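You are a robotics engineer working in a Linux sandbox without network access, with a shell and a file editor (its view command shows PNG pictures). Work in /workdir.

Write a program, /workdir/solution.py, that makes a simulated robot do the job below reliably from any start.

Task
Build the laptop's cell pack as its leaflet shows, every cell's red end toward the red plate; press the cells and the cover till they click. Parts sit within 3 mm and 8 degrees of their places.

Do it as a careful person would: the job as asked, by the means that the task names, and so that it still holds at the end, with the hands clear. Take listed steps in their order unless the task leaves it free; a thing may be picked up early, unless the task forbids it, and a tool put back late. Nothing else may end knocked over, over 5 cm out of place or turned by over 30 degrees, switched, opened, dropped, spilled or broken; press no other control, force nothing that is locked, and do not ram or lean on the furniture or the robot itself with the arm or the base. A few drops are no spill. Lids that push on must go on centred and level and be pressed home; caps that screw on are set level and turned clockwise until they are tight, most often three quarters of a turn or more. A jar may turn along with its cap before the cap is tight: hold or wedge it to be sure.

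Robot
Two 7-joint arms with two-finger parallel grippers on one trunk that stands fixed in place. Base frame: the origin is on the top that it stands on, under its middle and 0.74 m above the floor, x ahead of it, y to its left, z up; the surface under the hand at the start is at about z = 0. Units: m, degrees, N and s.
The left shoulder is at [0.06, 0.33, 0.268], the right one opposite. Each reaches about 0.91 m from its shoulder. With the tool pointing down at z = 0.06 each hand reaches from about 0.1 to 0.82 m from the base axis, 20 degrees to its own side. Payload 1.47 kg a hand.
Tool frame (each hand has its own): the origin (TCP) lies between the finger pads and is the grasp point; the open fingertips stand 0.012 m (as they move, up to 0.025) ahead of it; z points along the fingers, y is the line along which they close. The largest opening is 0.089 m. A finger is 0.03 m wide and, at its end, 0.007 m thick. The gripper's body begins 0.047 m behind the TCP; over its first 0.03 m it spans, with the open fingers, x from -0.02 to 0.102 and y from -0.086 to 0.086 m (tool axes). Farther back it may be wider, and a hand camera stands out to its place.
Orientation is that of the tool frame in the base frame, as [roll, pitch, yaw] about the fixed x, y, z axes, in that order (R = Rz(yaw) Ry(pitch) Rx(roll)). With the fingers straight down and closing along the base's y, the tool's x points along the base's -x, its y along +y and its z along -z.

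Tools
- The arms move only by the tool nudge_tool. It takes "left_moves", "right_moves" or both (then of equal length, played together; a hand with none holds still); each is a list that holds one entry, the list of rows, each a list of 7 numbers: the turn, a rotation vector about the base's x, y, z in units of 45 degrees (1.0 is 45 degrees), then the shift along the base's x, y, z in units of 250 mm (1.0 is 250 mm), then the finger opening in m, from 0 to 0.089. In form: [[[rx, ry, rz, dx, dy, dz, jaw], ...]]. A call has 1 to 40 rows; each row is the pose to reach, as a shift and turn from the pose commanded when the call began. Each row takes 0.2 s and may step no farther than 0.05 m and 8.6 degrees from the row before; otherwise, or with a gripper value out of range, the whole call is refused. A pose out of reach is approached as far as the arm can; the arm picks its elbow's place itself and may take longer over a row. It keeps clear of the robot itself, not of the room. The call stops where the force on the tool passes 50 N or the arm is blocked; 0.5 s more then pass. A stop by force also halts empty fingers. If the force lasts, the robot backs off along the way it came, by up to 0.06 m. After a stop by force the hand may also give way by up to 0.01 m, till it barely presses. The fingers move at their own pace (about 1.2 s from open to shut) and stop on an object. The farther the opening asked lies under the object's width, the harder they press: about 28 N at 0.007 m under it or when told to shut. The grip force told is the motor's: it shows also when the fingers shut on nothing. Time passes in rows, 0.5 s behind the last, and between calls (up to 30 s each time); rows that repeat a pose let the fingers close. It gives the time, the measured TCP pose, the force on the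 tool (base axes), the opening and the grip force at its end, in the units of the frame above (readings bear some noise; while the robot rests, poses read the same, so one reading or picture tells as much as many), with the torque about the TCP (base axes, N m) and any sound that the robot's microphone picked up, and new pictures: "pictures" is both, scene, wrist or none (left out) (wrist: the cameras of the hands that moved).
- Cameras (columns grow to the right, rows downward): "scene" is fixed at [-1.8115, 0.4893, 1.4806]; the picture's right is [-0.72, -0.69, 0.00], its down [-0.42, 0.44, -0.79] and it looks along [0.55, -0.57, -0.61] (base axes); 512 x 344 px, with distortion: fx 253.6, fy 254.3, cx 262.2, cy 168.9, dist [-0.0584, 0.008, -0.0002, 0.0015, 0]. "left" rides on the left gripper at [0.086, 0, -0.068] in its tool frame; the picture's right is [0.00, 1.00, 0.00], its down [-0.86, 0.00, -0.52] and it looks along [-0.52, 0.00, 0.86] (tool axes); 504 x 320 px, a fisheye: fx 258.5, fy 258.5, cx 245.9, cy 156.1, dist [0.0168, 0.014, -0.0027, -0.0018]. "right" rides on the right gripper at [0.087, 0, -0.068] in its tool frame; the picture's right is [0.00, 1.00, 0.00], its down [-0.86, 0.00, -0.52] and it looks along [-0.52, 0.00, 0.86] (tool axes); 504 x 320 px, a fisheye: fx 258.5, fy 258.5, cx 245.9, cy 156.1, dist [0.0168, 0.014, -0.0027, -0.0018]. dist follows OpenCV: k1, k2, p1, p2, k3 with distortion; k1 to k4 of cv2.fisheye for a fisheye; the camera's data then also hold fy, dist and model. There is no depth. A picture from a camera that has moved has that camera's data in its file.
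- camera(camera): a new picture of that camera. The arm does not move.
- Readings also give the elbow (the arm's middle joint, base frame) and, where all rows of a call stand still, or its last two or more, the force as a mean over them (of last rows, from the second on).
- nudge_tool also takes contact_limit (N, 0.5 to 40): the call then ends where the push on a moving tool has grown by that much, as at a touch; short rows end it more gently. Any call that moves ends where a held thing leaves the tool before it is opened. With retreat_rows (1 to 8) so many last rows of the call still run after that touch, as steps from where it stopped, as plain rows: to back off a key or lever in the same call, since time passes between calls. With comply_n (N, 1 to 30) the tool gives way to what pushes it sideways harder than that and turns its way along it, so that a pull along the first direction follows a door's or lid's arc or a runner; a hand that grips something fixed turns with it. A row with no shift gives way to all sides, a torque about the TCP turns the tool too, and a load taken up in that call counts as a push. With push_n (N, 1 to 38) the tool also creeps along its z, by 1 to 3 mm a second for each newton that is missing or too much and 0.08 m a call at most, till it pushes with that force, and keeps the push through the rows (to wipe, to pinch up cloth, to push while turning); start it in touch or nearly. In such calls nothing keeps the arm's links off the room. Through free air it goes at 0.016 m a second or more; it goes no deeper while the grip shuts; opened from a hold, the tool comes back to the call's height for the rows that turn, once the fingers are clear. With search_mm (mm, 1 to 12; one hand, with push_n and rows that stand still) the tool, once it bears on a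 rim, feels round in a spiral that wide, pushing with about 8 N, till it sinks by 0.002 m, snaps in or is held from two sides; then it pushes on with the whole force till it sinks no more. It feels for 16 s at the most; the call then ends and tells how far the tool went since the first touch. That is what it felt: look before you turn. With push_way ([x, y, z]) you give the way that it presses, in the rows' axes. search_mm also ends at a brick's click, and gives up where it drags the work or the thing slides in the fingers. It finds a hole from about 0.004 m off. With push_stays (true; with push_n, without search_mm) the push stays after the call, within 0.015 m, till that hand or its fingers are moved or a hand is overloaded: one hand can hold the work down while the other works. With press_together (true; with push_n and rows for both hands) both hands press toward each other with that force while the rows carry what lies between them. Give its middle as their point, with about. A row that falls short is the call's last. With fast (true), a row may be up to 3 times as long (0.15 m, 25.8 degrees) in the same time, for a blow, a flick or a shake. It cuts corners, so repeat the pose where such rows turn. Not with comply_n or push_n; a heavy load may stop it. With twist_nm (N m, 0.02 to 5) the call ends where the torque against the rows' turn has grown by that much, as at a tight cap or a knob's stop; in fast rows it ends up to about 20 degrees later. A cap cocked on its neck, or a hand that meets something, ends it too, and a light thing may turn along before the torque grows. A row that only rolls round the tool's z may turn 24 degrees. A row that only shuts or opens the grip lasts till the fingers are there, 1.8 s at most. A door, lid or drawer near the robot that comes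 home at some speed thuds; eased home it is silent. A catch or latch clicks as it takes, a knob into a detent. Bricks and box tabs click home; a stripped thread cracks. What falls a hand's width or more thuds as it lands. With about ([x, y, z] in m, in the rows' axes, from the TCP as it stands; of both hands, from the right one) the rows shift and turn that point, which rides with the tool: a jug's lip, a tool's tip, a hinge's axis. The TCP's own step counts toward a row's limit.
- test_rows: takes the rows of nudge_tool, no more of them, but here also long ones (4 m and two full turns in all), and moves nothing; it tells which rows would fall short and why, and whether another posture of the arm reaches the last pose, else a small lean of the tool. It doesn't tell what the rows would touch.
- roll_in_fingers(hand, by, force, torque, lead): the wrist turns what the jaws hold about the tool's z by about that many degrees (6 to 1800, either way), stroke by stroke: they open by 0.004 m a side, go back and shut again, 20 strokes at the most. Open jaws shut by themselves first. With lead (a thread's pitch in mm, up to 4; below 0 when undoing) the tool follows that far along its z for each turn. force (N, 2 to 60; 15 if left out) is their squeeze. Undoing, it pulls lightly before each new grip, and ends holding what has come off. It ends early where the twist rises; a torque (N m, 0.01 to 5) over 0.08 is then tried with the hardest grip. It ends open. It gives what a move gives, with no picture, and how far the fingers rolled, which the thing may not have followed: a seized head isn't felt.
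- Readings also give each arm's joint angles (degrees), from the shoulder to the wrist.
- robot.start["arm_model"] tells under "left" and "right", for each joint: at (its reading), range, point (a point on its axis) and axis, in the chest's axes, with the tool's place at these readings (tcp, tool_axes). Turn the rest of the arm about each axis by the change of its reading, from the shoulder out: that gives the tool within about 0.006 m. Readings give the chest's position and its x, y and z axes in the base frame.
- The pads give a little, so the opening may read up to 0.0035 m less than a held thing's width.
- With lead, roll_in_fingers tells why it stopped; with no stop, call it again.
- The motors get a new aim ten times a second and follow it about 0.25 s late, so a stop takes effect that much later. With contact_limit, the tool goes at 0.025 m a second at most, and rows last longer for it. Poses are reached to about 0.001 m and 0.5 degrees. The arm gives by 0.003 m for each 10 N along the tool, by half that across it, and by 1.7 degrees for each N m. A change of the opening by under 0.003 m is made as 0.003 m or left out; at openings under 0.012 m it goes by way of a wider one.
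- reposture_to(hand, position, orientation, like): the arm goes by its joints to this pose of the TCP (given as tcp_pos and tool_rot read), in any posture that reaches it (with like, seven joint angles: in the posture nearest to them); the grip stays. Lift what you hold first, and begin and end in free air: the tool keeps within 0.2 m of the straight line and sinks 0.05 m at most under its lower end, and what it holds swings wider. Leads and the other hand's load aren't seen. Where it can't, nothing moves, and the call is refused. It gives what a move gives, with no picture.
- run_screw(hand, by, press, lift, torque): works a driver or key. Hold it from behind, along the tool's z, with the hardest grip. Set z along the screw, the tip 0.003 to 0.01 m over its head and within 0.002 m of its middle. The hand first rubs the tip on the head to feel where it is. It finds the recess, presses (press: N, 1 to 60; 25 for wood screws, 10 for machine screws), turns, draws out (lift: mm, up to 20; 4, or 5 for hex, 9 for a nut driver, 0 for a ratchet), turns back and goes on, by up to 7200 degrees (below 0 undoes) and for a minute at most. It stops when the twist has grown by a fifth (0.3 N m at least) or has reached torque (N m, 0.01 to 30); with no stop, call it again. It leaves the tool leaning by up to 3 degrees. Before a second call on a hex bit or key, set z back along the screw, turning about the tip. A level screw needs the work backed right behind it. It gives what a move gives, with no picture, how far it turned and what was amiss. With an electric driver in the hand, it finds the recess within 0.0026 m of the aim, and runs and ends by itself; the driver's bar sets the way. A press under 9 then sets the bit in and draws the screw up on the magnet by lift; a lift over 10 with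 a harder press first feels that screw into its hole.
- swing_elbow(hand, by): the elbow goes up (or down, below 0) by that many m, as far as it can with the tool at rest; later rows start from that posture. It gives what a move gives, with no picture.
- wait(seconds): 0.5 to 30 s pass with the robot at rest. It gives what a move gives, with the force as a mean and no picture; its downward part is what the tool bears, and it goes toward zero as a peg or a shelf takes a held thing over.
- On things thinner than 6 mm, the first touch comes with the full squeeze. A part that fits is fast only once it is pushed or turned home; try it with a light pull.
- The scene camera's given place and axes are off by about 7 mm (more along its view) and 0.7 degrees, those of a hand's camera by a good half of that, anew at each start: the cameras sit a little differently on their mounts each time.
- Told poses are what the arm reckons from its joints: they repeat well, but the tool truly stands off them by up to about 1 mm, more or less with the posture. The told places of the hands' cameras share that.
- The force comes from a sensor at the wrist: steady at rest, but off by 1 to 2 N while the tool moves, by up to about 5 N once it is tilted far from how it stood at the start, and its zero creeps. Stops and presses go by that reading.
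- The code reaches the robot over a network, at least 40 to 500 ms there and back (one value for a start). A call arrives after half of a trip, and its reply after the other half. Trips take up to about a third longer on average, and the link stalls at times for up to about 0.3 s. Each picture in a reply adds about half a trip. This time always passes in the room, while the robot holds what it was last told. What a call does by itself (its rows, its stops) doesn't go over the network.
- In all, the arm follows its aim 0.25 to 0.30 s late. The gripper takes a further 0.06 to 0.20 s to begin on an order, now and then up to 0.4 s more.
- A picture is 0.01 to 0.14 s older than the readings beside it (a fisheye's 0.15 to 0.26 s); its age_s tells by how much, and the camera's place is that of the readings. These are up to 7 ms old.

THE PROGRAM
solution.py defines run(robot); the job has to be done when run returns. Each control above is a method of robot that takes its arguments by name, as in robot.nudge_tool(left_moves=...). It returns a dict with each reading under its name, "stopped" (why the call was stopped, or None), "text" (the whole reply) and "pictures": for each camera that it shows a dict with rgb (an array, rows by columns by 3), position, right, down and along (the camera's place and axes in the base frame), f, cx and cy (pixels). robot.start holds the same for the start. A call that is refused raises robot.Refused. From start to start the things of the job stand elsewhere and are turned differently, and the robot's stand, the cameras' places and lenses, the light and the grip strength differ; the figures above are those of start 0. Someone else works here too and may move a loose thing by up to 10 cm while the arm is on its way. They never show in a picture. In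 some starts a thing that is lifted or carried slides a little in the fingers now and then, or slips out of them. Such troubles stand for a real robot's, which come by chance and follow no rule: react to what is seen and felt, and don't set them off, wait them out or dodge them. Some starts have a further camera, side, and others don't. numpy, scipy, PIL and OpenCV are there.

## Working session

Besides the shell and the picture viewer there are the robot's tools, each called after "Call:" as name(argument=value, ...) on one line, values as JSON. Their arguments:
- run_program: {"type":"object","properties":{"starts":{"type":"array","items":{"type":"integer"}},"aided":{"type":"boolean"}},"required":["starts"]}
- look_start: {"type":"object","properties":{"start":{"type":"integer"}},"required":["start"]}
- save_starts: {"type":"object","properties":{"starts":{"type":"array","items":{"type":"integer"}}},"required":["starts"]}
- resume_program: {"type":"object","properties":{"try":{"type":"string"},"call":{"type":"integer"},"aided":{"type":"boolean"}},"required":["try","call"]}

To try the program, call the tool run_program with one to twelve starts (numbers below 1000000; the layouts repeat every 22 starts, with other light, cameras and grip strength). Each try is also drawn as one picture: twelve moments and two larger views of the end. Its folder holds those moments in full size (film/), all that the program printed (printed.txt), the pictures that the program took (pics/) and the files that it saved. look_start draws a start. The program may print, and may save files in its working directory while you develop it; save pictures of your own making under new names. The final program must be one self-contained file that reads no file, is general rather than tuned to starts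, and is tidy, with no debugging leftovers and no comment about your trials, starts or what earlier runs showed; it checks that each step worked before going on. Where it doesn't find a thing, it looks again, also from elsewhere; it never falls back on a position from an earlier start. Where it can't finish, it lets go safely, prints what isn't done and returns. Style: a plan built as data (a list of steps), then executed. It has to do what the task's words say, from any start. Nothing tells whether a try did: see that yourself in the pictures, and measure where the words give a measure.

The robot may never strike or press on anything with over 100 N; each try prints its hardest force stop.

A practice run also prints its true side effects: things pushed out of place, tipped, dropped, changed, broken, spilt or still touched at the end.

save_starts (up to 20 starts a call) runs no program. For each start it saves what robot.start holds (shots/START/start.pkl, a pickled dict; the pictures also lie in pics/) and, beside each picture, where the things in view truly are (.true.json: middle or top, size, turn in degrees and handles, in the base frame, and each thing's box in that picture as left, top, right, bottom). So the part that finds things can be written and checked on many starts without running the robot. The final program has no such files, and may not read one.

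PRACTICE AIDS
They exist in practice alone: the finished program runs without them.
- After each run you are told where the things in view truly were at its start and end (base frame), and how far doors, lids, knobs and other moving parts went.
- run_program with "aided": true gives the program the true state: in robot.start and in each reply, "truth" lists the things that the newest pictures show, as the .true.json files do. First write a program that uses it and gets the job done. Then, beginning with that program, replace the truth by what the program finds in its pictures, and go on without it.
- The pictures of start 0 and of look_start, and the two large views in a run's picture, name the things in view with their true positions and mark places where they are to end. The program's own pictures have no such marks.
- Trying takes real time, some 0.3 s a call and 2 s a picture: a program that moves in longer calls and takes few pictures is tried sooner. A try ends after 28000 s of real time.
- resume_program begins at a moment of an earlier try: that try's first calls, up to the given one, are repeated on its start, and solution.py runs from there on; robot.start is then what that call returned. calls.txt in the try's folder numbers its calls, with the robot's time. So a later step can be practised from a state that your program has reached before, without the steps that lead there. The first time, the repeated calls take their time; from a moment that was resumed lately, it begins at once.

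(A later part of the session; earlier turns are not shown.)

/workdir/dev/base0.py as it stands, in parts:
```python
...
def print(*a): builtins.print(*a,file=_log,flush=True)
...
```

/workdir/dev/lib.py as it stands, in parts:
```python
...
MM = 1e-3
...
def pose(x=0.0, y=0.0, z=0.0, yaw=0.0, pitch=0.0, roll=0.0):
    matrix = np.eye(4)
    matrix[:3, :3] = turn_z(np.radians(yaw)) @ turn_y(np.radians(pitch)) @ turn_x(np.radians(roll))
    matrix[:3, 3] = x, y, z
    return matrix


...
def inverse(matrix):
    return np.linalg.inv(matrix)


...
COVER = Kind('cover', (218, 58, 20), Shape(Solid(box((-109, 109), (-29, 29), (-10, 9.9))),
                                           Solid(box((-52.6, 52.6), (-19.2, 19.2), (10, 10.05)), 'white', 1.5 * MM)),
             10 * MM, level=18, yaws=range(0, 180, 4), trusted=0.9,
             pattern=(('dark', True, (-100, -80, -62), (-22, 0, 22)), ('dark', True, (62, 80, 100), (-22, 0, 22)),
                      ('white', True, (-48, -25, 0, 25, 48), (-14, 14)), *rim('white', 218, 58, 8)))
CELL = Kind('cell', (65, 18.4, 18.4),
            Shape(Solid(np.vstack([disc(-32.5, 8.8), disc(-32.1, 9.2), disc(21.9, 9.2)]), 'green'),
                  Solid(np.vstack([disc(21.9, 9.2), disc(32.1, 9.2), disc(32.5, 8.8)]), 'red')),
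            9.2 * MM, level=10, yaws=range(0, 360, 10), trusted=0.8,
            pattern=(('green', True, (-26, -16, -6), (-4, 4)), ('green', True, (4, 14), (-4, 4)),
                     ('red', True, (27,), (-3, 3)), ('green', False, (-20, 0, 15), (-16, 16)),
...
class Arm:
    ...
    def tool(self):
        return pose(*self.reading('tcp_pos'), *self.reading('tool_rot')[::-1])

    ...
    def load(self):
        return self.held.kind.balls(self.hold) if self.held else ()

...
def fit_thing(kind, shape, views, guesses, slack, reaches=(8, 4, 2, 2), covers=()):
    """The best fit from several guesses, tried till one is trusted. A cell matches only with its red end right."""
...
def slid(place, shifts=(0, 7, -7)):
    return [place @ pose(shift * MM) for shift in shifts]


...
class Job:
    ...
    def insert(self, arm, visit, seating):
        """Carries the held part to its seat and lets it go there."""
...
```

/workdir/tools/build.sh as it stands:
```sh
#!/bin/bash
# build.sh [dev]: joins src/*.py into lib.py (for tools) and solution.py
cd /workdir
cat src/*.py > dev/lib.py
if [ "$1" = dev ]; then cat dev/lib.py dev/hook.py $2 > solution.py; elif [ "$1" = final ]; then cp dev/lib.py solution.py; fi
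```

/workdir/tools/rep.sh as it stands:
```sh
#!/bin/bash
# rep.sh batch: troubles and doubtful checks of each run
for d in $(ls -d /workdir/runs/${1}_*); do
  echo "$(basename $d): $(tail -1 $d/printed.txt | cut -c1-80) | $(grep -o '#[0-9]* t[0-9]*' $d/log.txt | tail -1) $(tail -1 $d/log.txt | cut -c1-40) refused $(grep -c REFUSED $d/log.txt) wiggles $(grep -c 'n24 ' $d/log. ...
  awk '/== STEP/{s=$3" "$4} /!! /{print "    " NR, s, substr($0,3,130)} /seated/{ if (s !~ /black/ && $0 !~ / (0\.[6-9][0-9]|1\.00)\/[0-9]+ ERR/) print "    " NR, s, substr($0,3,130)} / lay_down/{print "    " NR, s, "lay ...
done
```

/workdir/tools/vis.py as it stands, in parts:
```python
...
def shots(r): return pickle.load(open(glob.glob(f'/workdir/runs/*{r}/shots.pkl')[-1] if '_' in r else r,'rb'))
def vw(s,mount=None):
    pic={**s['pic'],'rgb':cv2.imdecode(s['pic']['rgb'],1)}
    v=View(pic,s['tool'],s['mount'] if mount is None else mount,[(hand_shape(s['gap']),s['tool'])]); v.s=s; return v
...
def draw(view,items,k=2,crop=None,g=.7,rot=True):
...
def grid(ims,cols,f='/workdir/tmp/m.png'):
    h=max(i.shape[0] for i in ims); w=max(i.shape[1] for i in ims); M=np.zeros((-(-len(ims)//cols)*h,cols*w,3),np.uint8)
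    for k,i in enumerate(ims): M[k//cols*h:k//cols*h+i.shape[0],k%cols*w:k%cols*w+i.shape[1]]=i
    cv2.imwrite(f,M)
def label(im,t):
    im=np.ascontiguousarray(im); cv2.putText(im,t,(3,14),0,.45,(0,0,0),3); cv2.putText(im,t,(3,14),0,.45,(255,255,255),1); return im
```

```bash
cd /workdir && tools/rep.sh 026; cat tools/r3.py; grep -n "REFUSED\|TROUBLE\|== STEP" runs/026_start5/log.txt | cut -c1-150 | head -50
```

```text
026_start0: done | #333 t609 cpu 46 refused 0 wiggles 0
    387 cell 5  take : the cell is not where it was
026_start10: done | #360 t653 cpu 39 refused 1 wiggles 0
026_start13: done | #396 t849 cpu 51 refused 5 wiggles 0
    375 cell 4  travel : the left arm does not get to its posture
026_start2: not done: cover | #762 t1172 cpu 53 refused 4 wiggles 66
    322 cell 2  seated [0.5 -0.3 3.0|p-2.8 y-0.2] 0.18/62 ERR[-3.1 1.3 -8.4|0.3] tilt16
    595 cover cpu  insert : the cover does not go in
    657 cover cpu  insert : the cover does not go in
    718 cover cpu  insert : the cover does not go in
    779 cover cpu  insert : the cover does not go in
    840 cover cpu  insert : the cover does not go in
    901 cover cpu  insert : the cover does not go in
    962 cover cpu  insert : the cover does not go in
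    1024 cover cpu  insert : the cover does not go in
026_start4: done | #407 t772 cpu 51 refused 0 wiggles 1
    458 cell 5  seated [0.0 0.0 0.0|p-0.0 y-0.0] 0.00/0 ERR[-2.7 -1.5 -0.4|0.3] tilt1
    490 cell 6  take : the cell is not where it was
    495 cell 6  travel : the left arm does not get to its posture
026_start5: done | #408 t681 cpu 49 refused 16 wiggles 0
    273 cell 2  take : the cell has moved
    324 cell 3  move : the right hand did not get to its pose: None
    327 cell 3  move : the right hand did not get to its pose: None
    330 cell 3  move : the right hand did not get to its pose: None
    331 cell 3  travel : the right arm does not get to its posture
    334 cell 3  travel : the left arm finds no free way
    342 cell 3  move : the right hand did not get to its pose: None
    346 cell 3  move : the right hand did not get to its pose: None
    350 cell 3  move : the right hand did not get to its pose: None
    351 cell 3  travel : the right arm does not get to its posture
    364 cell 3  STOP 235 stopped in row 4 (right hand): the held thing left the tool; the commanded pose is now the measured one
    365 cell 3  move : the right hand did not get to its pose: stopped in row 4 (right hand): the held thing left the tool; the comman
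026_start6: not done: first white plate | #399 t590 cpu 37 refused 0 wiggles 0
    160 first white  check_seated : no hand gets above the seat
    160 first white  check_seated : no hand gets above the seat
    238 first white  insert : the white plate does not go in
    301 first white  insert : the white plate does not go in
    364 first white  insert : the white plate does not go in
    427 first white  insert : the white plate does not go in
    490 first white  insert : the white plate does not go in
    553 first white  insert : the white plate does not go in
    616 first white  insert : the white plate does not go in
026_start7: done | #376 t698 cpu 44 refused 0 wiggles 0
    50  calibrated right shell False [-0. -0.  0.] [0. 0.
    62  calibrated right shell False [-0. -0.  0.] [0. 0.
    486 cell 6  travel : the left arm does not get to its posture
import sys; sys.path.insert(0,'/workdir/tools')
from vis import *
import re
def terms(side,q,gap,qo=None):
    o='left' if side=='right' else 'right'; mid,rad=arm_balls(side,q,gap)
    g=dict(mast=post_gaps(mid,rad,MAST[0]),foot=post_gaps(mid,rad,MAST[1]),ocol=np.min([post_gaps(mid,rad,p) for p in column(o)],0),own=np.r_[np.ones(7),np.min([post_gaps(mid[7:],rad[7:],p) for p in column(side)],0)],
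       self=np.r_[np.ones(12),ball_gaps(mid[12:],rad[12:],mid[:7],rad[:7])])
    if qo is not None: g['other']=ball_gaps(mid,rad,*arm_balls(o,qo))
    return ' '.join('%s %.0f(b%d)'%(k,v.min()*1e3,v.argmin()) for k,v in g.items() if v.min()<.06)
if __name__=='__main__':
  for f in sorted(glob.glob('/workdir/runs/'+sys.argv[1]+'/log.txt')):
    L=open(f).read().split('\n'); last={}; gap={'l':.089,'r':.089}; seen=set()
    for i,l in enumerate(L):
        m=re.search(r'rep (.) J\[([^]]*)\]',l)
        if m: last[m[1]]=np.radians(np.array(m[2].split(),float))
        m=re.search(r'(?:rep|nud) (.) .* g([\d.]+) F',l)
        if m: gap[m[1]]=float(m[2])/1e3
        m=re.search(r'REFUSED.*\[([^]]*)\]',l)
        if m and m[1] not in seen:
            seen.add(m[1]); q=np.radians(np.array(m[1].split(),float))
            s=next((re.search(r'(?:rep|nud) (.) ',x)[1] for x in L[i:] if re.search(r'(?:rep|nud) (.) ',x)),'l'); side={'l':'left','r':'right'}[s]; t=tool_pose(side,q)
            print(f.split('/')[-2],i+1,s,np.degrees(q).round().astype(int),(t[:3,3]*1e3).round().astype(int),'lean%.0f'%np.degrees(np.arccos(-t[2,2])),terms(side,q,gap[s],last.get('l' if s=='r' else 'r')))
50:== STEP red plate cpu 21
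87:== STEP black plate cpu 22
118:== STEP first white plate cpu 23
149:== STEP second white plate cpu 24
183:== STEP guard board cpu 24
227:== STEP cell 1 cpu 26
264:== STEP cell 2 cpu 28
273:!! TROUBLE in take : the cell has moved
275:== STEP cell 2 cpu 28
313:== STEP cell 3 cpu 30
316:#203 reposture_to REFUSED it found no way there; nothing moved [ 98.  24. -21. 110.  11.  49. 123.]
318:#205 reposture_to REFUSED it found no way there; nothing moved [ 98.  24. -21. 110.  11.  49. 123.]
320:#207 reposture_to REFUSED it found no way there; nothing moved [ 98.  24. -21. 110.  11.  49. 123.]
322:#209 reposture_to REFUSED it found no way there; nothing moved [ 98.  24. -21. 110.  11.  49. 123.]
324:!! TROUBLE in move : the right hand did not get to its pose: None
325:#211 reposture_to REFUSED it found no way there; nothing moved [ 98.  24. -21. 110.  11.  49. 123.]
327:!! TROUBLE in move : the right hand did not get to its pose: None
328:#213 reposture_to REFUSED it found no way there; nothing moved [ 98.  24. -21. 110.  11.  49. 123.]
330:!! TROUBLE in move : the right hand did not get to its pose: None
331:!! TROUBLE in travel : the right arm does not get to its posture
332:== STEP cell 3 cpu 30
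334:!! TROUBLE in travel : the left arm finds no free way
336:#216 reposture_to REFUSED it found no way there; nothing moved [  59.   19.   33.  119.  -14.   46. -137.]
337:#217 reposture_to REFUSED it found no way there; nothing moved [ 68.  17.  16. 118.  -8.  51. -84.]
338:#218 reposture_to REFUSED it found no way there; nothing moved [ 72.  16.   8. 117.  -5.  54. -58.]
340:#220 reposture_to REFUSED it found no way there; nothing moved [ 68.  17.  16. 118.  -8.  51. -84.]
342:!! TROUBLE in move : the right hand did not get to its pose: None
343:#222 reposture_to REFUSED it found no way there; nothing moved [  59.   19.   33.  119.  -14.   46. -137.]
344:#223 reposture_to REFUSED it found no way there; nothing moved [ 63.  18.  24. 118. -10.  50. -97.]
346:!! TROUBLE in move : the right hand did not get to its pose: None
347:#225 reposture_to REFUSED it found no way there; nothing moved [  59.   19.   33.  119.  -14.   46. -137.]
348:#226 reposture_to REFUSED it found no way there; nothing moved [ 63.  18.  24. 118. -10.  50. -97.]
350:!! TROUBLE in move : the right hand did not get to its pose: None
351:!! TROUBLE in travel : the right arm does not get to its posture
352:== STEP cell 3 cpu 32
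365:!! TROUBLE in move : the right hand did not get to its pose: stopped in row 4 (right hand): the held thing left the tool; the commanded pose is no
375:== STEP cell 3 cpu 33
412:== STEP cell 4 cpu 35
454:== STEP cell 5 cpu 41
477:#315 reposture_to REFUSED it found no way there; nothing moved [119. -17. -50. 144.  73.  -5. -78.]
505:== STEP cell 6 cpu 44
525:#351 reposture_to REFUSED it found no way there; nothing moved [ 86. -20. -55. 139.  67.   0. -69.]
554:== STEP cover cpu 47
```

```bash
cd /workdir && cat tools/h0.py; cat tools/feas.py; cat tools/p0.py; nproc; free -g | head -2
```

```text
import sys; sys.path.insert(0,'/workdir/tools')
from vis import *
import lib
def cell(r=9.1,a=-32.4,b=32,m=21.9): return Shape(Solid(np.vstack([disc(a, r-.4), disc(a+.4, r), disc(m, r)]), 'green'), Solid(np.vstack([disc(m, r), disc(b-.4, r), disc(b, r-.4)]), 'red'))
D=[]
for f in sorted(glob.glob(sys.argv[1])):
    S=pickle.load(open(f+'/shots.pkl','rb')); book=None
    for s in S:
        if s['held']!='cell': book=None; continue
        if book is None: book=s['hold']
        g=s['tool']@book
        ts=[t for t in s['truth'] if 'lithium' in t['name']]
        if not ts: continue
        t=min(ts,key=lambda t:np.linalg.norm(g[:3,3]-t['centre']))
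        if np.linalg.norm(g[:3,3]-t['centre'])<.005: D.append((vw(s),g,np.array(t['centre']),np.sign(book[0,0])))
print(len(D))
def ev(name,fn):
    E=np.array([np.r_[g[:3,:3].T@(fn(v,g)[:3,3]-c)*1e3,sg] for v,g,c,sg in D])
    print(name,*['dir%+d mean %s sd %s'%(sg,E[E[:,3]==sg,:3].mean(0),E[E[:,3]==sg,:3].std(0)) for sg in (1,-1)])
ev('book',lambda v,g:g)
for r,a,b in ((9.1,-32.4,32),(9.2,-32.5,32.5),(9.2,-32.4,32)):
  sh=cell(r,a,b)
  for sl in ((3,1,1,0,2,1),(3,1,.2,0,.5,1)):
    ev(str((r,a,b,sl)),lambda v,g:fit([v],sh,g,sl,(6,3,2,2)).place)
import sys; sys.path.insert(0,'/workdir/tools')
from vis import *
import lib
class Fake:
    class Refused(Exception): pass
    def __init__(s,S): s.start=pickle.load(open(f'/workdir/shots/{S}/start.pkl','rb'))
def world(S):
    T=pickle.load(open(f'/workdir/tmp/truth{S}.pkl','rb')); T=T['things'] if isinstance(T,dict) else T
    job=Job(Fake(S)); b=job.bench; room=job.body.room; room.stands=[]; room.walls=np.array([.77,.58])
    for t in T:
        n=t['name']
        if 'centre' not in t: continue
        m=tpose(t)
        if 'shell' in n: b.parts.append(Part(SHELL,levelled(m,0)))
        elif 'cover' in n: b.parts.append(Part(COVER,m))
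        elif 'lithium' in n: b.parts.append(Part(CELL,m))
        elif 'guard' in n: b.parts.append(Part(BOARD,m))
        elif 'contact' in n: b.parts.append(Part(PLATES[n.split()[0]],m@pose(yaw=90)))
        elif 'leaflet' in n or 'chart' in n: room.stands.append(levelled(m,0)@pose(y=-.0965))
    room.walls[1]=max(.58,max(p.place[1,3] for p in b.parts)+.15)
    return job,T
if __name__=='__main__':
  for S in map(int,sys.argv[1:]) if sys.argv[1:] else range(22):
    job,T=world(S); b=job.bench; out=[]; t0=time.time()
    if not b.shell: print(S,'no shell'); continue
    for step in PLAN:
        parts=b.loose(step.kind)
        if not parts: out.append('-'); continue
        way,c=job.choose(step,parts,True); tag=''
        if not way: way,c=job.choose(step,parts,False); tag='*'
        if not way: out.append('NONE'); continue
        g=way[0]; lean=np.degrees(g.tool[2,:2])
        out.append('%s%s%.1f%s'%(tag,way[1].arm.side[0],c,'' if abs(lean).max()<1 else '<%.0f,%.0f>'%tuple(lean)))
        b.seat(g.part,step.seat)
    print(S,ps(b.shell.place),'cover %.0f'%((heading(b.every(COVER)[0].place)*0)) if 0 else '',' '.join(out),'%.0fs'%(time.time()-t0),flush=True)
import sys; sys.path.insert(0,'/workdir/tools')
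from feas import *
S=shots('021_start7'); s=S[66]
job=Job(Fake(7)); body=job.body; room=body.room; room.walls=np.array([.78,.58]); room.stands=[pose(.519,-.075,0,-98),pose(.495,-.702,0,-90)]
L,R=body.arms
def setq(arm,q,gap):
    body.reply=dict(body.reply); t=tool_pose(arm.side,q)
    body.reply[arm.side+'_joint angles']=np.degrees(q); body.reply[arm.side+'_tcp_pos']=t[:3,3]; body.reply[arm.side+'_tool_rot']=Rotation.from_matrix(t[:3,:3]).as_euler('xyz',True); body.reply[arm.side+'_finger_gap']=gap
q=follow('left',s['joints'][0],np.array([0,0,.025]))[-1]
setq(L,q,0.0); setq(R,s['joints'][1],0.02)
print(np.degrees(L.joints),np.degrees(R.joints),ps(L.tool),ps(R.tool))
part=Part(CELL,pose(.412,-.3786,.0088,-31.1)); job.bench.parts=[Part(SHELL,pose(.292,-.088,0,-62.7)),part]
way,c=job.choose(PLAN[7],[part],True); g,v,l=way
print(v.arm.side,np.degrees(v.way[-1]))
def trav(self,goal,tool=None):
    print('goal',np.degrees(goal),ps(tool_pose(self.side,goal)))
    print('ends',self.clearance(np.array([self.joints,goal]),self.gap,self.load,self.other.balls()),limit_margin(np.array([self.joints,goal])))
    w=np.linspace(self.joints,goal,15); print(self.clearance(w,self.gap,self.load,self.other.balls())*1e3)
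    print(np.degrees(self.route(goal,self.other.balls())))
lib.Arm.travel=trav
L.park([np.concatenate(e) for e in zip(v.balls(),l.balls())])
2
               total        used        free      shared  buff/cache   available
Mem:               3           0           3           0           0           3
```

```bash
cd /workdir && sed -n 305,375p runs/026_start5/log.txt | cut -c1-200; python3 tools/r3.py '026_start5'
```

```text
  #194 t353 nud r d[  0.34  -0.33 -18.  ] r0.2 n3 -> [311.7 -93.9  57.7] g0.0 F[-0.3  0.6 -0.3]  
  #195 t355 nud r d[  0.   0. -16.] r0.0 n8 lim3 -> [311.6 -93.1  45.2] g0.0 F[0.1 0.5 1. ]  STOP stopped in row 8 (right hand): the force on the tool changed by as much as was asked; the commanded po
  #196 t356 nud r d[ 0.   0.  -1.8] r0.0 n3 -> [311.9 -93.1  45. ] g0.0 F[-0.4 -1.5  6.1]  
  #197 t358 nud r d[ 0.   0.  -1.8] r0.0 n3 -> [311.9 -93.1  45. ] g0.0 F[-0.5 -1.4  9.1]  
  #198 t359 nud r d[ 0.   0.  -1.8] r0.0 n3 -> [312.  -93.   44.9] g0.0 F[-1.9 -3.9 15.7]  
  #199 t360 nud r d[ 0.   0.  -1.8] r0.0 n3 -> [312.  -93.   44.9] g0.0 F[-3.6 -6.5 22.6] snap 
  #200 t362 nud r d[-0.11 -0.46 17.3 ] r0.1 n4 -> [310.9 -94.1  55.6] g0.0 F[ 0.1  0.3 -0.2]  
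  #201 t363 nud r d[ 0.  0. 50.] r0.0 n2 -> [310.7 -94.1 105.9] g0.0 F[ 0.3  0.6 -0.7]  
== STEP cell 3 cpu 30
 take cell (161.7 202.6 9.2|-50.8) right grasp (0.0 0.0 20.5|-0.0) lean -0 0 open 36 cost 0.0 1.1 ['0.5']
  #202 t366 rep r J[103  -7 -43 129 -17  51  58] off 4 -> [316.7  43.5 196.1] g0.0 F[-0.1  0.7 -0.5]  
#203 reposture_to REFUSED it found no way there; nothing moved [ 98.  24. -21. 110.  11.  49. 123.]
  #204 t368 rep r J[105   9 -37 119  -2  50  89] off 5 -> [254.7 131.8 168.7] g0.0 F[ 0.1  0.8 -0.5]  
#205 reposture_to REFUSED it found no way there; nothing moved [ 98.  24. -21. 110.  11.  49. 123.]
  #206 t369 rep r J[103  17 -30 114   5  50 105] off 1 -> [210.9 171.1 138.9] g0.0 F[ 0.5  0.6 -0.6]  
#207 reposture_to REFUSED it found no way there; nothing moved [ 98.  24. -21. 110.  11.  49. 123.]
  #208 t370 rep r J[101  20 -26 112   8  49 114] off 0 -> [187.7 187.5 120.1] g0.0 F[ 0.5  0.2 -0.3]  
#209 reposture_to REFUSED it found no way there; nothing moved [ 98.  24. -21. 110.  11.  49. 123.]
  #210 t371 nud r d[-25.52  14.88 -20.38] r8.5 n2 -> [183.3 190.3 117.2] g0.0 F[ 0.8  0.4 -0.5]  
!! TROUBLE in move : the right hand did not get to its pose: None
#211 reposture_to REFUSED it found no way there; nothing moved [ 98.  24. -21. 110.  11.  49. 123.]
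  #212 t372 nud r d[-20.88  11.57 -16.8 ] r6.7 n2 -> [183.1 190.3 117.1] g0.0 F[ 0.6  0.3 -0.7]  
!! TROUBLE in move : the right hand did not get to its pose: None
#213 reposture_to REFUSED it found no way there; nothing moved [ 98.  24. -21. 110.  11.  49. 123.]
  #214 t374 nud r d[-20.68  11.57 -16.7 ] r6.7 n2 -> [183.1 190.3 117.1] g0.0 F[ 0.7  0.3 -0.6]  
!! TROUBLE in move : the right hand did not get to its pose: None
!! TROUBLE in travel : the right arm does not get to its posture
== STEP cell 3 cpu 30
 take cell (52.5 169.3 7.3|57.2) right grasp (0.0 0.0 20.5|180.0) lean -0 0 open 36 cost 0.0 1.0 ['0.4']
!! TROUBLE in travel : the left arm finds no free way
  #215 t379 rep r J[ 77  15   0 116  -2  56 -32] off 1 -> [177.  134.2 116.8] g0.0 F[ 0.4  0.7 -0.5]  
#216 reposture_to REFUSED it found no way there; nothing moved [  59.   19.   33.  119.  -14.   46. -137.]
#217 reposture_to REFUSED it found no way there; nothing moved [ 68.  17.  16. 118.  -8.  51. -84.]
#218 reposture_to REFUSED it found no way there; nothing moved [ 72.  16.   8. 117.  -5.  54. -58.]
  #219 t382 nud r d[-27.8    9.67 -10.35] r31.8 n4 -> [149.4 143.9 106. ] g0.0 F[ 0.3  0.2 -0.2]  
#220 reposture_to REFUSED it found no way there; nothing moved [ 68.  17.  16. 118.  -8.  51. -84.]
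  #221 t383 nud r d[-30.09   9.3   -6.81] r32.0 n4 -> [149.7 143.8 106.5] g0.0 F[ 0.1  0.4 -0.5]  
!! TROUBLE in move : the right hand did not get to its pose: None
#222 reposture_to REFUSED it found no way there; nothing moved [  59.   19.   33.  119.  -14.   46. -137.]
#223 reposture_to REFUSED it found no way there; nothing moved [ 63.  18.  24. 118. -10.  50. -97.]
  #224 t384 nud r d[-45.67  13.56  -6.62] r47.8 n6 -> [149.7 143.8 106.5] g0.0 F[-0.1  0.4 -0.4]  
!! TROUBLE in move : the right hand did not get to its pose: None
#225 reposture_to REFUSED it found no way there; nothing moved [  59.   19.   33.  119.  -14.   46. -137.]
#226 reposture_to REFUSED it found no way there; nothing moved [ 63.  18.  24. 118. -10.  50. -97.]
  #227 t386 nud r d[-45.67  13.56  -6.62] r47.8 n6 -> [149.7 143.8 106.5] g0.0 F[ 0.1  0.3 -0.4]  
!! TROUBLE in move : the right hand did not get to its pose: None
!! TROUBLE in travel : the right arm does not get to its posture
== STEP cell 3 cpu 32
 take cell (465.3 -304.8 9.2|136.6) right grasp (0.0 0.0 20.5|-0.0) lean -0 0 open 36 cost 0.0 1.1 ['0.5']
  #228 t390 rep r J[  17    0  -13  140    0   40 -133] off 5 -> [ 465.4 -304.8   99.5] g0.0 F[-0.1  0.6 -0.3]  
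  #229 t392 nud r d[0. 0. 0.] r0.0 n1 -> [ 465.4 -304.9   99.4] g35.9 F[ 0.1  0.2 -0.2]  
  #230 t393 nud r d[0. 0. 0.] r0.0 n1 PIC59 -> [ 465.4 -304.7   99.4] g35.9 F[ 0.1  0.3 -0.1]  
   track cell True (466.7 -305.1 9.2|136.5) p-0.0 ERR[0.1 -1.1 0.2|-0.5] tilt0 0.99/94 0.99/94
  #231 t395 nud r d[  1.41  -0.35 -38.  ] r0.0 n4 PIC60 -> [ 466.2 -304.8   61.5] g35.9 F[ 0.   0.1 -0.3]  
   track cell True (466.8 -305.1 9.2|136.5) p-0.0 ERR[0.0 -1.2 0.2|-0.5] tilt0 0.99/186 0.98/186
  #232 t396 nud r d[  0.14   0.   -12.  ] r0.0 n1 -> [ 466.4 -305.6   49.6] g35.9 F[-0.1  0.3 -0.2]  
  #233 t398 nud r d[  0.   0. -20.] r0.0 n7 lim4 -> [ 467.  -305.2   29.5] g35.9 F[ 0.2  0.7 -0.2]  
  #234 t399 nud r d[0. 0. 0.] r0.0 n1 -> [ 467.1 -305.2   29.6] g18.4 F[ 0.3  0.7 -0.2]  
  #235 t401 nud r d[ 0.  0. 15.] r0.0 n4 -> [ 466.8 -305.1   44.4] g8.1 F[ 0.5  0.2 -0.4]  STOP stopped in row 4 (right hand): the held thing left the tool; the commanded pose is now the measured one
!! STOP 235 stopped in row 4 (right hand): the held thing left the tool; the commanded pose is now the measured one
!! TROUBLE in move : the right hand did not get to its pose: stopped in row 4 (right hand): the held thing left the tool; the commanded pose is now the measured one
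  #236 t402 nud r d[0. 0. 0.] r0.0 n1 -> [ 467.  -305.    44.5] g8.1 F[ 0.4  0.2 -0.4]  
  #237 t403 nud r d[0. 0. 0.] r0.0 n1 -> [ 466.9 -305.    44.4] g22.7 F[ 0.4  0.2 -0.4]  
  #238 t405 nud r d[ 0.   0.  55.6] r0.0 n2 -> [ 466.2 -305.3  100.2] g22.7 F[ 0.   0.3 -0.5]  
  #239 t406 nud r d[0. 0. 0.] r0.0 n1 PIC61 -> [ 466.3 -305.1   99.8] g22.7 F[-0.3  0.4 -0.4]  
 recover
 search
  #240 t407 rep r J[  20  -13  -16  128   -4   64 -130] off 1 -> [ 467.2 -304.9  240.6] g22.7 F[ 0.   0.1 -0.4]  
  #241 t408 nud r d[0. 0. 0.] r0.0 n1 PIC62 -> [ 466.8 -304.8  240. ] g22.7 F[ 0.1  0.4 -0.4]  
   register cell ['(303.2 -162.1 11.6|-96.9)', '(161.7 202.6 9.2|-50.8)', '(311.5 -93.6 11.6|-96.9)', '(205.3 -366.1 7.5|161.6)', '(52.5 169.3 7.3|57.2)', '(469.2 -305.2 3.6|136.3)'] 
== STEP cell 3 cpu 33
026_start5 316 r [ 98  24 -21 110  11  49 123] [165 196  95] lean1 mast 38(b10) ocol 37(b26) other -7(b18)
026_start5 336 r [  59   19   33  119  -14   46 -137] [ 55 172  99] lean0 mast 35(b11) ocol 33(b26) other -30(b17)
026_start5 337 r [ 68  17  16 118  -8  51 -84] [123 151  97] lean5 mast 59(b11) ocol 59(b18) other -14(b18)
026_start5 338 r [ 72  16   8 117  -5  54 -58] [153 142 105] lean7 ocol 30(b24) other 4(b18)
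026_start5 344 r [ 63  18  24 118 -10  50 -97] [ 97 159  97] lean4 mast 52(b11) ocol 43(b27) other -23(b18)
026_start5 477 l [119 -17 -50 144  73  -5 -78] [ 308 -105  227] lean49 
026_start5 525 r [ 86 -20 -55 139  67   0 -69] [ 543 -109  274] lean55 
```

```bash
cd /workdir && tools/build.sh && cat > tools/h2.py <<'EOF'
import sys; sys.path.insert(0,'/workdir/tools')
from vis import *
kind={'cell':CELL,'cover':COVER}[sys.argv[2]]; key={'cell':'lithium','cover':'cover'}[sys.argv[2]]
D=[]
for f in sorted(glob.glob(sys.argv[1])):
    S=pickle.load(open(f+'/shots.pkl','rb')); book=None; n=0
    for s in S:
        if s['held']!=kind.name: book=None; n=0; continue
        if book is None: book=s['hold']
        n+=1
        g=s['tool']@book
        ts=[t for t in s['truth'] if key in t['name'] and 'centre' in t]
        if not ts or n>4: continue
        t=min(ts,key=lambda t:np.linalg.norm(g[:3,3]-t['centre']))
        if np.linalg.norm(g[:3,3]-t['centre'])<.02: D.append((vw(s),g,np.array(t['centre']),f[-8:],s['tag']))
print(len(D))
def multi(v,place):
    guesses = slid(place, (0, 7, -7, 14, -14)) + [place @ pose(pitch=pitch) for pitch in (8, -8, 16, -16)]
    return fit_thing(kind, kind.shape, [v], guesses, (3, 1, 1, 0, 2, 1), (6, 3, 2, 2))
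def stay(v,place): return fit_thing(kind,kind.shape,[v],[place],(.25,.5,.25,0,.25,.5),(2,2))
for name,pert in (('none',pose()),('x2',pose(2*MM)),('x-4',pose(-4*MM)),('x8',pose(8*MM)),('z2',pose(z=2*MM)),('z-4',pose(z=-4*MM)),('p5',pose(pitch=5)),('p-12',pose(pitch=-12))):
    R=[]
    for v,g,c,f,tag in D[::1 if name=='none' else 3]:
        a=stay(v,g@pert); b=multi(v,g@pert); e=lambda m:g[:3,:3].T@(m[:3,3]-c)*1e3
        R.append([a.match,b.match,*e(g)[[0,2]],*e(b.place)[[0,2]],np.degrees(-(inverse(g)@b.place)[2,0])])
    R=np.array(R); q=lambda x:np.quantile(x,[0,.05,.5,.95,1])
    print(name,'stay',q(R[:,0]),'gain',q(R[:,1]-R[:,0]),'\n   bookx',q(R[:,2]),'fitx',q(R[:,4]),'fitz',q(R[:,5]),'p',q(R[:,6]))
EOF
python3 tools/h2.py 'runs/02[16]_*' cell; python3 tools/h2.py 'runs/02[0-6]_*' cover
```

```text
139
none stay [0.16 0.49 0.91 1.   1.  ] gain [-0.06 -0.02  0.    0.07  0.15] 
   bookx [-2.86 -1.22 -0.17  1.58 11.04] fitx [-2.62 -1.84 -0.55  0.75 12.3 ] fitz [-2.65 -1.08 -0.01  1.06  2.69] p [-6.48 -0.76  0.24  1.32  6.89]
x2 stay [0.18 0.27 0.38 0.72 0.76] gain [0.04 0.15 0.49 0.64 0.65] 
   bookx [-2.86 -1.34 -0.1   1.21 10.99] fitx [-2.46 -1.39 -0.15  1.1  12.45] fitz [-1.85 -1.3   0.03  1.    2.61] p [-1.53 -0.74  0.15  1.25  7.03]
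x-4 stay [0.06 0.16 0.3  0.37 0.49] gain [0.16 0.41 0.63 0.67 0.68] 
   bookx [-2.86 -1.34 -0.1   1.21 10.99] fitx [-2.69 -1.5  -0.4   0.51 12.51] fitz [-1.88 -1.54 -0.06  1.01  2.86] p [-1.33 -0.51  0.26  0.91  1.46]
x8 stay [0.06 0.09 0.17 0.3  0.36] gain [0.13 0.5  0.72 0.85 0.89] 
   bookx [-2.86 -1.34 -0.1   1.21 10.99] fitx [-2.5  -1.35 -0.22  0.69 12.36] fitz [-1.9  -1.34 -0.    0.94  2.66] p [-1.47 -0.7   0.17  0.91  1.44]
z2 stay [0.06 0.23 0.43 0.83 0.91] gain [0.   0.08 0.47 0.62 0.67] 
   bookx [-2.86 -1.34 -0.1   1.21 10.99] fitx [-2.25 -2.1  -0.71  1.48 13.57] fitz [-0.87 -0.49  1.05  2.06  3.64] p [-1.5  -0.83  0.57  2.5  15.37]
z-4 stay [0.05 0.06 0.18 0.39 0.58] gain [0.2  0.28 0.66 0.81 0.85] 
   bookx [-2.86 -1.34 -0.1   1.21 10.99] fitx [-4.83 -3.2   0.76  2.4   2.58] fitz [-6.98 -4.38 -2.3  -1.46 -0.39] p [-6.29 -2.76 -0.88  1.41  5.11]
p5 stay [0.09 0.18 0.37 0.55 0.7 ] gain [0.06 0.14 0.55 0.71 0.76] 
   bookx [-2.86 -1.34 -0.1   1.21 10.99] fitx [-2.78 -1.85 -0.51  0.86 12.6 ] fitz [-1.95 -1.44  0.42  1.34  3.23] p [-1.77 -0.86  0.83  3.35  4.72]
p-12 stay [0.03 0.06 0.13 0.31 0.43] gain [0.16 0.37 0.78 0.89 0.9 ] 
   bookx [-2.86 -1.34 -0.1   1.21 10.99] fitx [-2.33 -1.57 -0.04  0.92 11.9 ] fitz [-1.52 -1.2  -0.09  1.2   3.15] p [-26.2   -1.76  -0.18   2.12   3.25]
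32
none stay [0.76 0.76 1.   1.   1.  ] gain [0.   0.   0.   0.24 0.24] 
   bookx [-0.93 -0.63  0.15  6.05  6.42] fitx [-0.54 -0.5   0.14  0.8   0.95] fitz [-1.91 -1.78 -0.7  -0.14 -0.14] p [-0.11 -0.11  0.01  0.26  0.39]
x2 stay [0.68 0.68 0.84 0.86 0.86] gain [0.14 0.14 0.16 0.32 0.32] 
   bookx [-0.59 -0.58  0.13  6.17  6.42] fitx [-0.49 -0.38  0.17  0.55  0.55] fitz [-1.77 -1.55 -0.64 -0.35 -0.25] p [-0.11 -0.11 -0.02  0.14  0.15]
x-4 stay [0.7  0.7  0.72 0.82 0.82] gain [0.16 0.17 0.28 0.3  0.3 ] 
   bookx [-0.59 -0.58  0.13  6.17  6.42] fitx [-0.52 -0.42  0.18  5.65 10.74] fitz [-1.61 -1.48 -0.66 -0.38 -0.26] p [-0.11 -0.1  -0.    0.23  0.32]
x8 stay [0.72 0.72 0.74 0.83 0.84] gain [0.07 0.13 0.26 0.28 0.28] 
   bookx [-0.59 -0.58  0.13  6.17  6.42] fitx [-0.49 -0.38  0.23  3.73  6.92] fitz [-1.76 -1.54 -0.64 -0.34 -0.24] p [-0.11 -0.11 -0.02  0.14  0.15]
z2 stay [0.34 0.34 0.86 0.91 0.96] gain [0.04 0.09 0.14 0.66 0.66] 
   bookx [-0.59 -0.58  0.13  6.17  6.42] fitx [-0.58 -0.41  0.13  0.55  0.61] fitz [-1.4  -1.21 -0.35  0.04  0.05] p [-0.22 -0.16  0.04  0.23  0.25]
z-4 stay [0.4  0.4  0.72 0.98 1.  ] gain [0.   0.02 0.28 0.6  0.6 ] 
   bookx [-0.59 -0.58  0.13  6.17  6.42] fitx [-0.76 -0.72  0.33  0.93  0.95] fitz [-2.43 -2.21 -1.25 -0.84 -0.74] p [-0.23 -0.22  0.06  0.14  0.19]
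p5 stay [0.39 0.4  0.48 0.66 0.66] gain [0.34 0.34 0.52 0.6  0.61] 
   bookx [-0.59 -0.58  0.13  6.17  6.42] fitx [-0.51 -0.41  0.17  0.53  0.53] fitz [-1.66 -1.49 -0.65 -0.35 -0.22] p [-0.09 -0.05  0.03  0.18  0.18]
p-12 stay [0.11 0.11 0.18 0.4  0.44] gain [0.46 0.55 0.8  0.89 0.89] 
   bookx [-0.59 -0.58  0.13  6.17  6.42] fitx [-0.45 -0.36  0.21  0.66  0.72] fitz [-1.62 -1.52 -0.66 -0.34 -0.3 ] p [-0.55 -0.52 -0.08  0.09  0.09]
```

```bash
cd /workdir && cat > tools/h3.py <<'EOF'
exec(open('/workdir/tools/h2.py').read().split("for name,pert")[0])
ims=[]
for v,g,c,f,tag in D:
    a=stay(v,g); b=multi(v,g); e=lambda m:g[:3,:3].T@(m[:3,3]-c)*1e3
    if abs(e(g)).max()>2 or a.match<.6 or b.match-a.match>.1:
        print(f,tag,v.s['call'],'stay %.2f/%d free %.2f'%(a.match,a.count,b.match),e(g),e(b.place),'lean',np.degrees(np.arccos(-v.tool[2,2])).round())
        ims.append(label(draw(v,[(kind.shape,g,())],2,(330,330)),f+tag))
grid(ims[:12],4)
EOF
python3 tools/h3.py 'runs/02[16]_*' cell
```

```text
139
1_start0 cell 3 215 stay 0.96/53 free 0.96 [1.56 0.38 2.21] [0.97 0.37 1.05] lean 0.0
_start10 cell 2 175 stay 0.16/51 free 0.21 [10.66  0.19  1.44] [-2.02 -0.04  0.48] lean 0.0
_start10 cell 2 176 stay 0.18/51 free 0.21 [11.04 -0.39  1.34] [-1.83 -0.6   0.33] lean 0.0
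_start10 cell 2 201 stay 0.17/51 free 0.22 [10.99  0.09  0.72] [12.3   0.1   0.92] lean 0.0
_start10 cell 2 202 stay 0.18/51 free 0.23 [10.89  0.19  0.82] [-1.96 -0.08 -0.15] lean 0.0
1_start3 cell 6 330 stay 0.49/49 free 0.49 [-0.19 -0.32 -0.1 ] [ 1.67 -0.45 -0.55] lean 20.0
1_start8 cell 5 281 stay 0.50/52 free 0.60 [-0.11 -0.09 -0.4 ] [-0.73 -0.25 -0.08] lean 20.0
1_start8 cell 6 317 stay 0.47/51 free 0.51 [-0.56  1.26 -0.25] [-0.56  1.55 -0.1 ] lean 19.0
1_start8 cell 6 318 stay 0.38/50 free 0.45 [-0.57  1.2  -0.39] [1.72 1.97 0.43] lean 19.0
_start10 cell 2 184 stay 0.94/51 free 0.94 [-1.98 -0.64 -2.21] [-1.67 -0.45 -1.5 ] lean 0.0
_start10 cell 2 185 stay 0.92/51 free 0.92 [-2.86 -0.26 -2.44] [-2.54 -0.1  -1.72] lean 0.0
6_start2 cell 6 344 stay 0.75/55 free 0.73 [-0.18 -0.23 -3.24] [ 0.24 -0.04 -2.65] lean 20.0
6_start2 cell 6 345 stay 0.65/55 free 0.64 [ 0.08  0.44 -2.41] [-1.94  0.58 -2.06] lean 20.0
6_start4 cell 6 345 stay 0.48/50 free 0.50 [-0.21 -0.54 -0.59] [-0.03 -0.42 -0.89] lean 20.0
6_start7 cell 2 209 stay 1.00/48 free 1.00 [-0.91 -0.03  2.21] [-1.09 -0.11  2.32] lean 0.0
6_start7 cell 2 210 stay 0.80/50 free 0.82 [-1.47  0.28  2.7 ] [-1.41  0.26  2.69] lean 0.0
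6_start7 cell 4 269 stay 0.79/53 free 0.91 [0.47 0.34 0.2 ] [0.67 0.38 1.06] lean 0.0
6_start7 cell 4 270 stay 0.74/53 free 0.88 [ 0.03 -0.16 -0.4 ] [ 0.33 -0.16  0.52] lean 1.0
```

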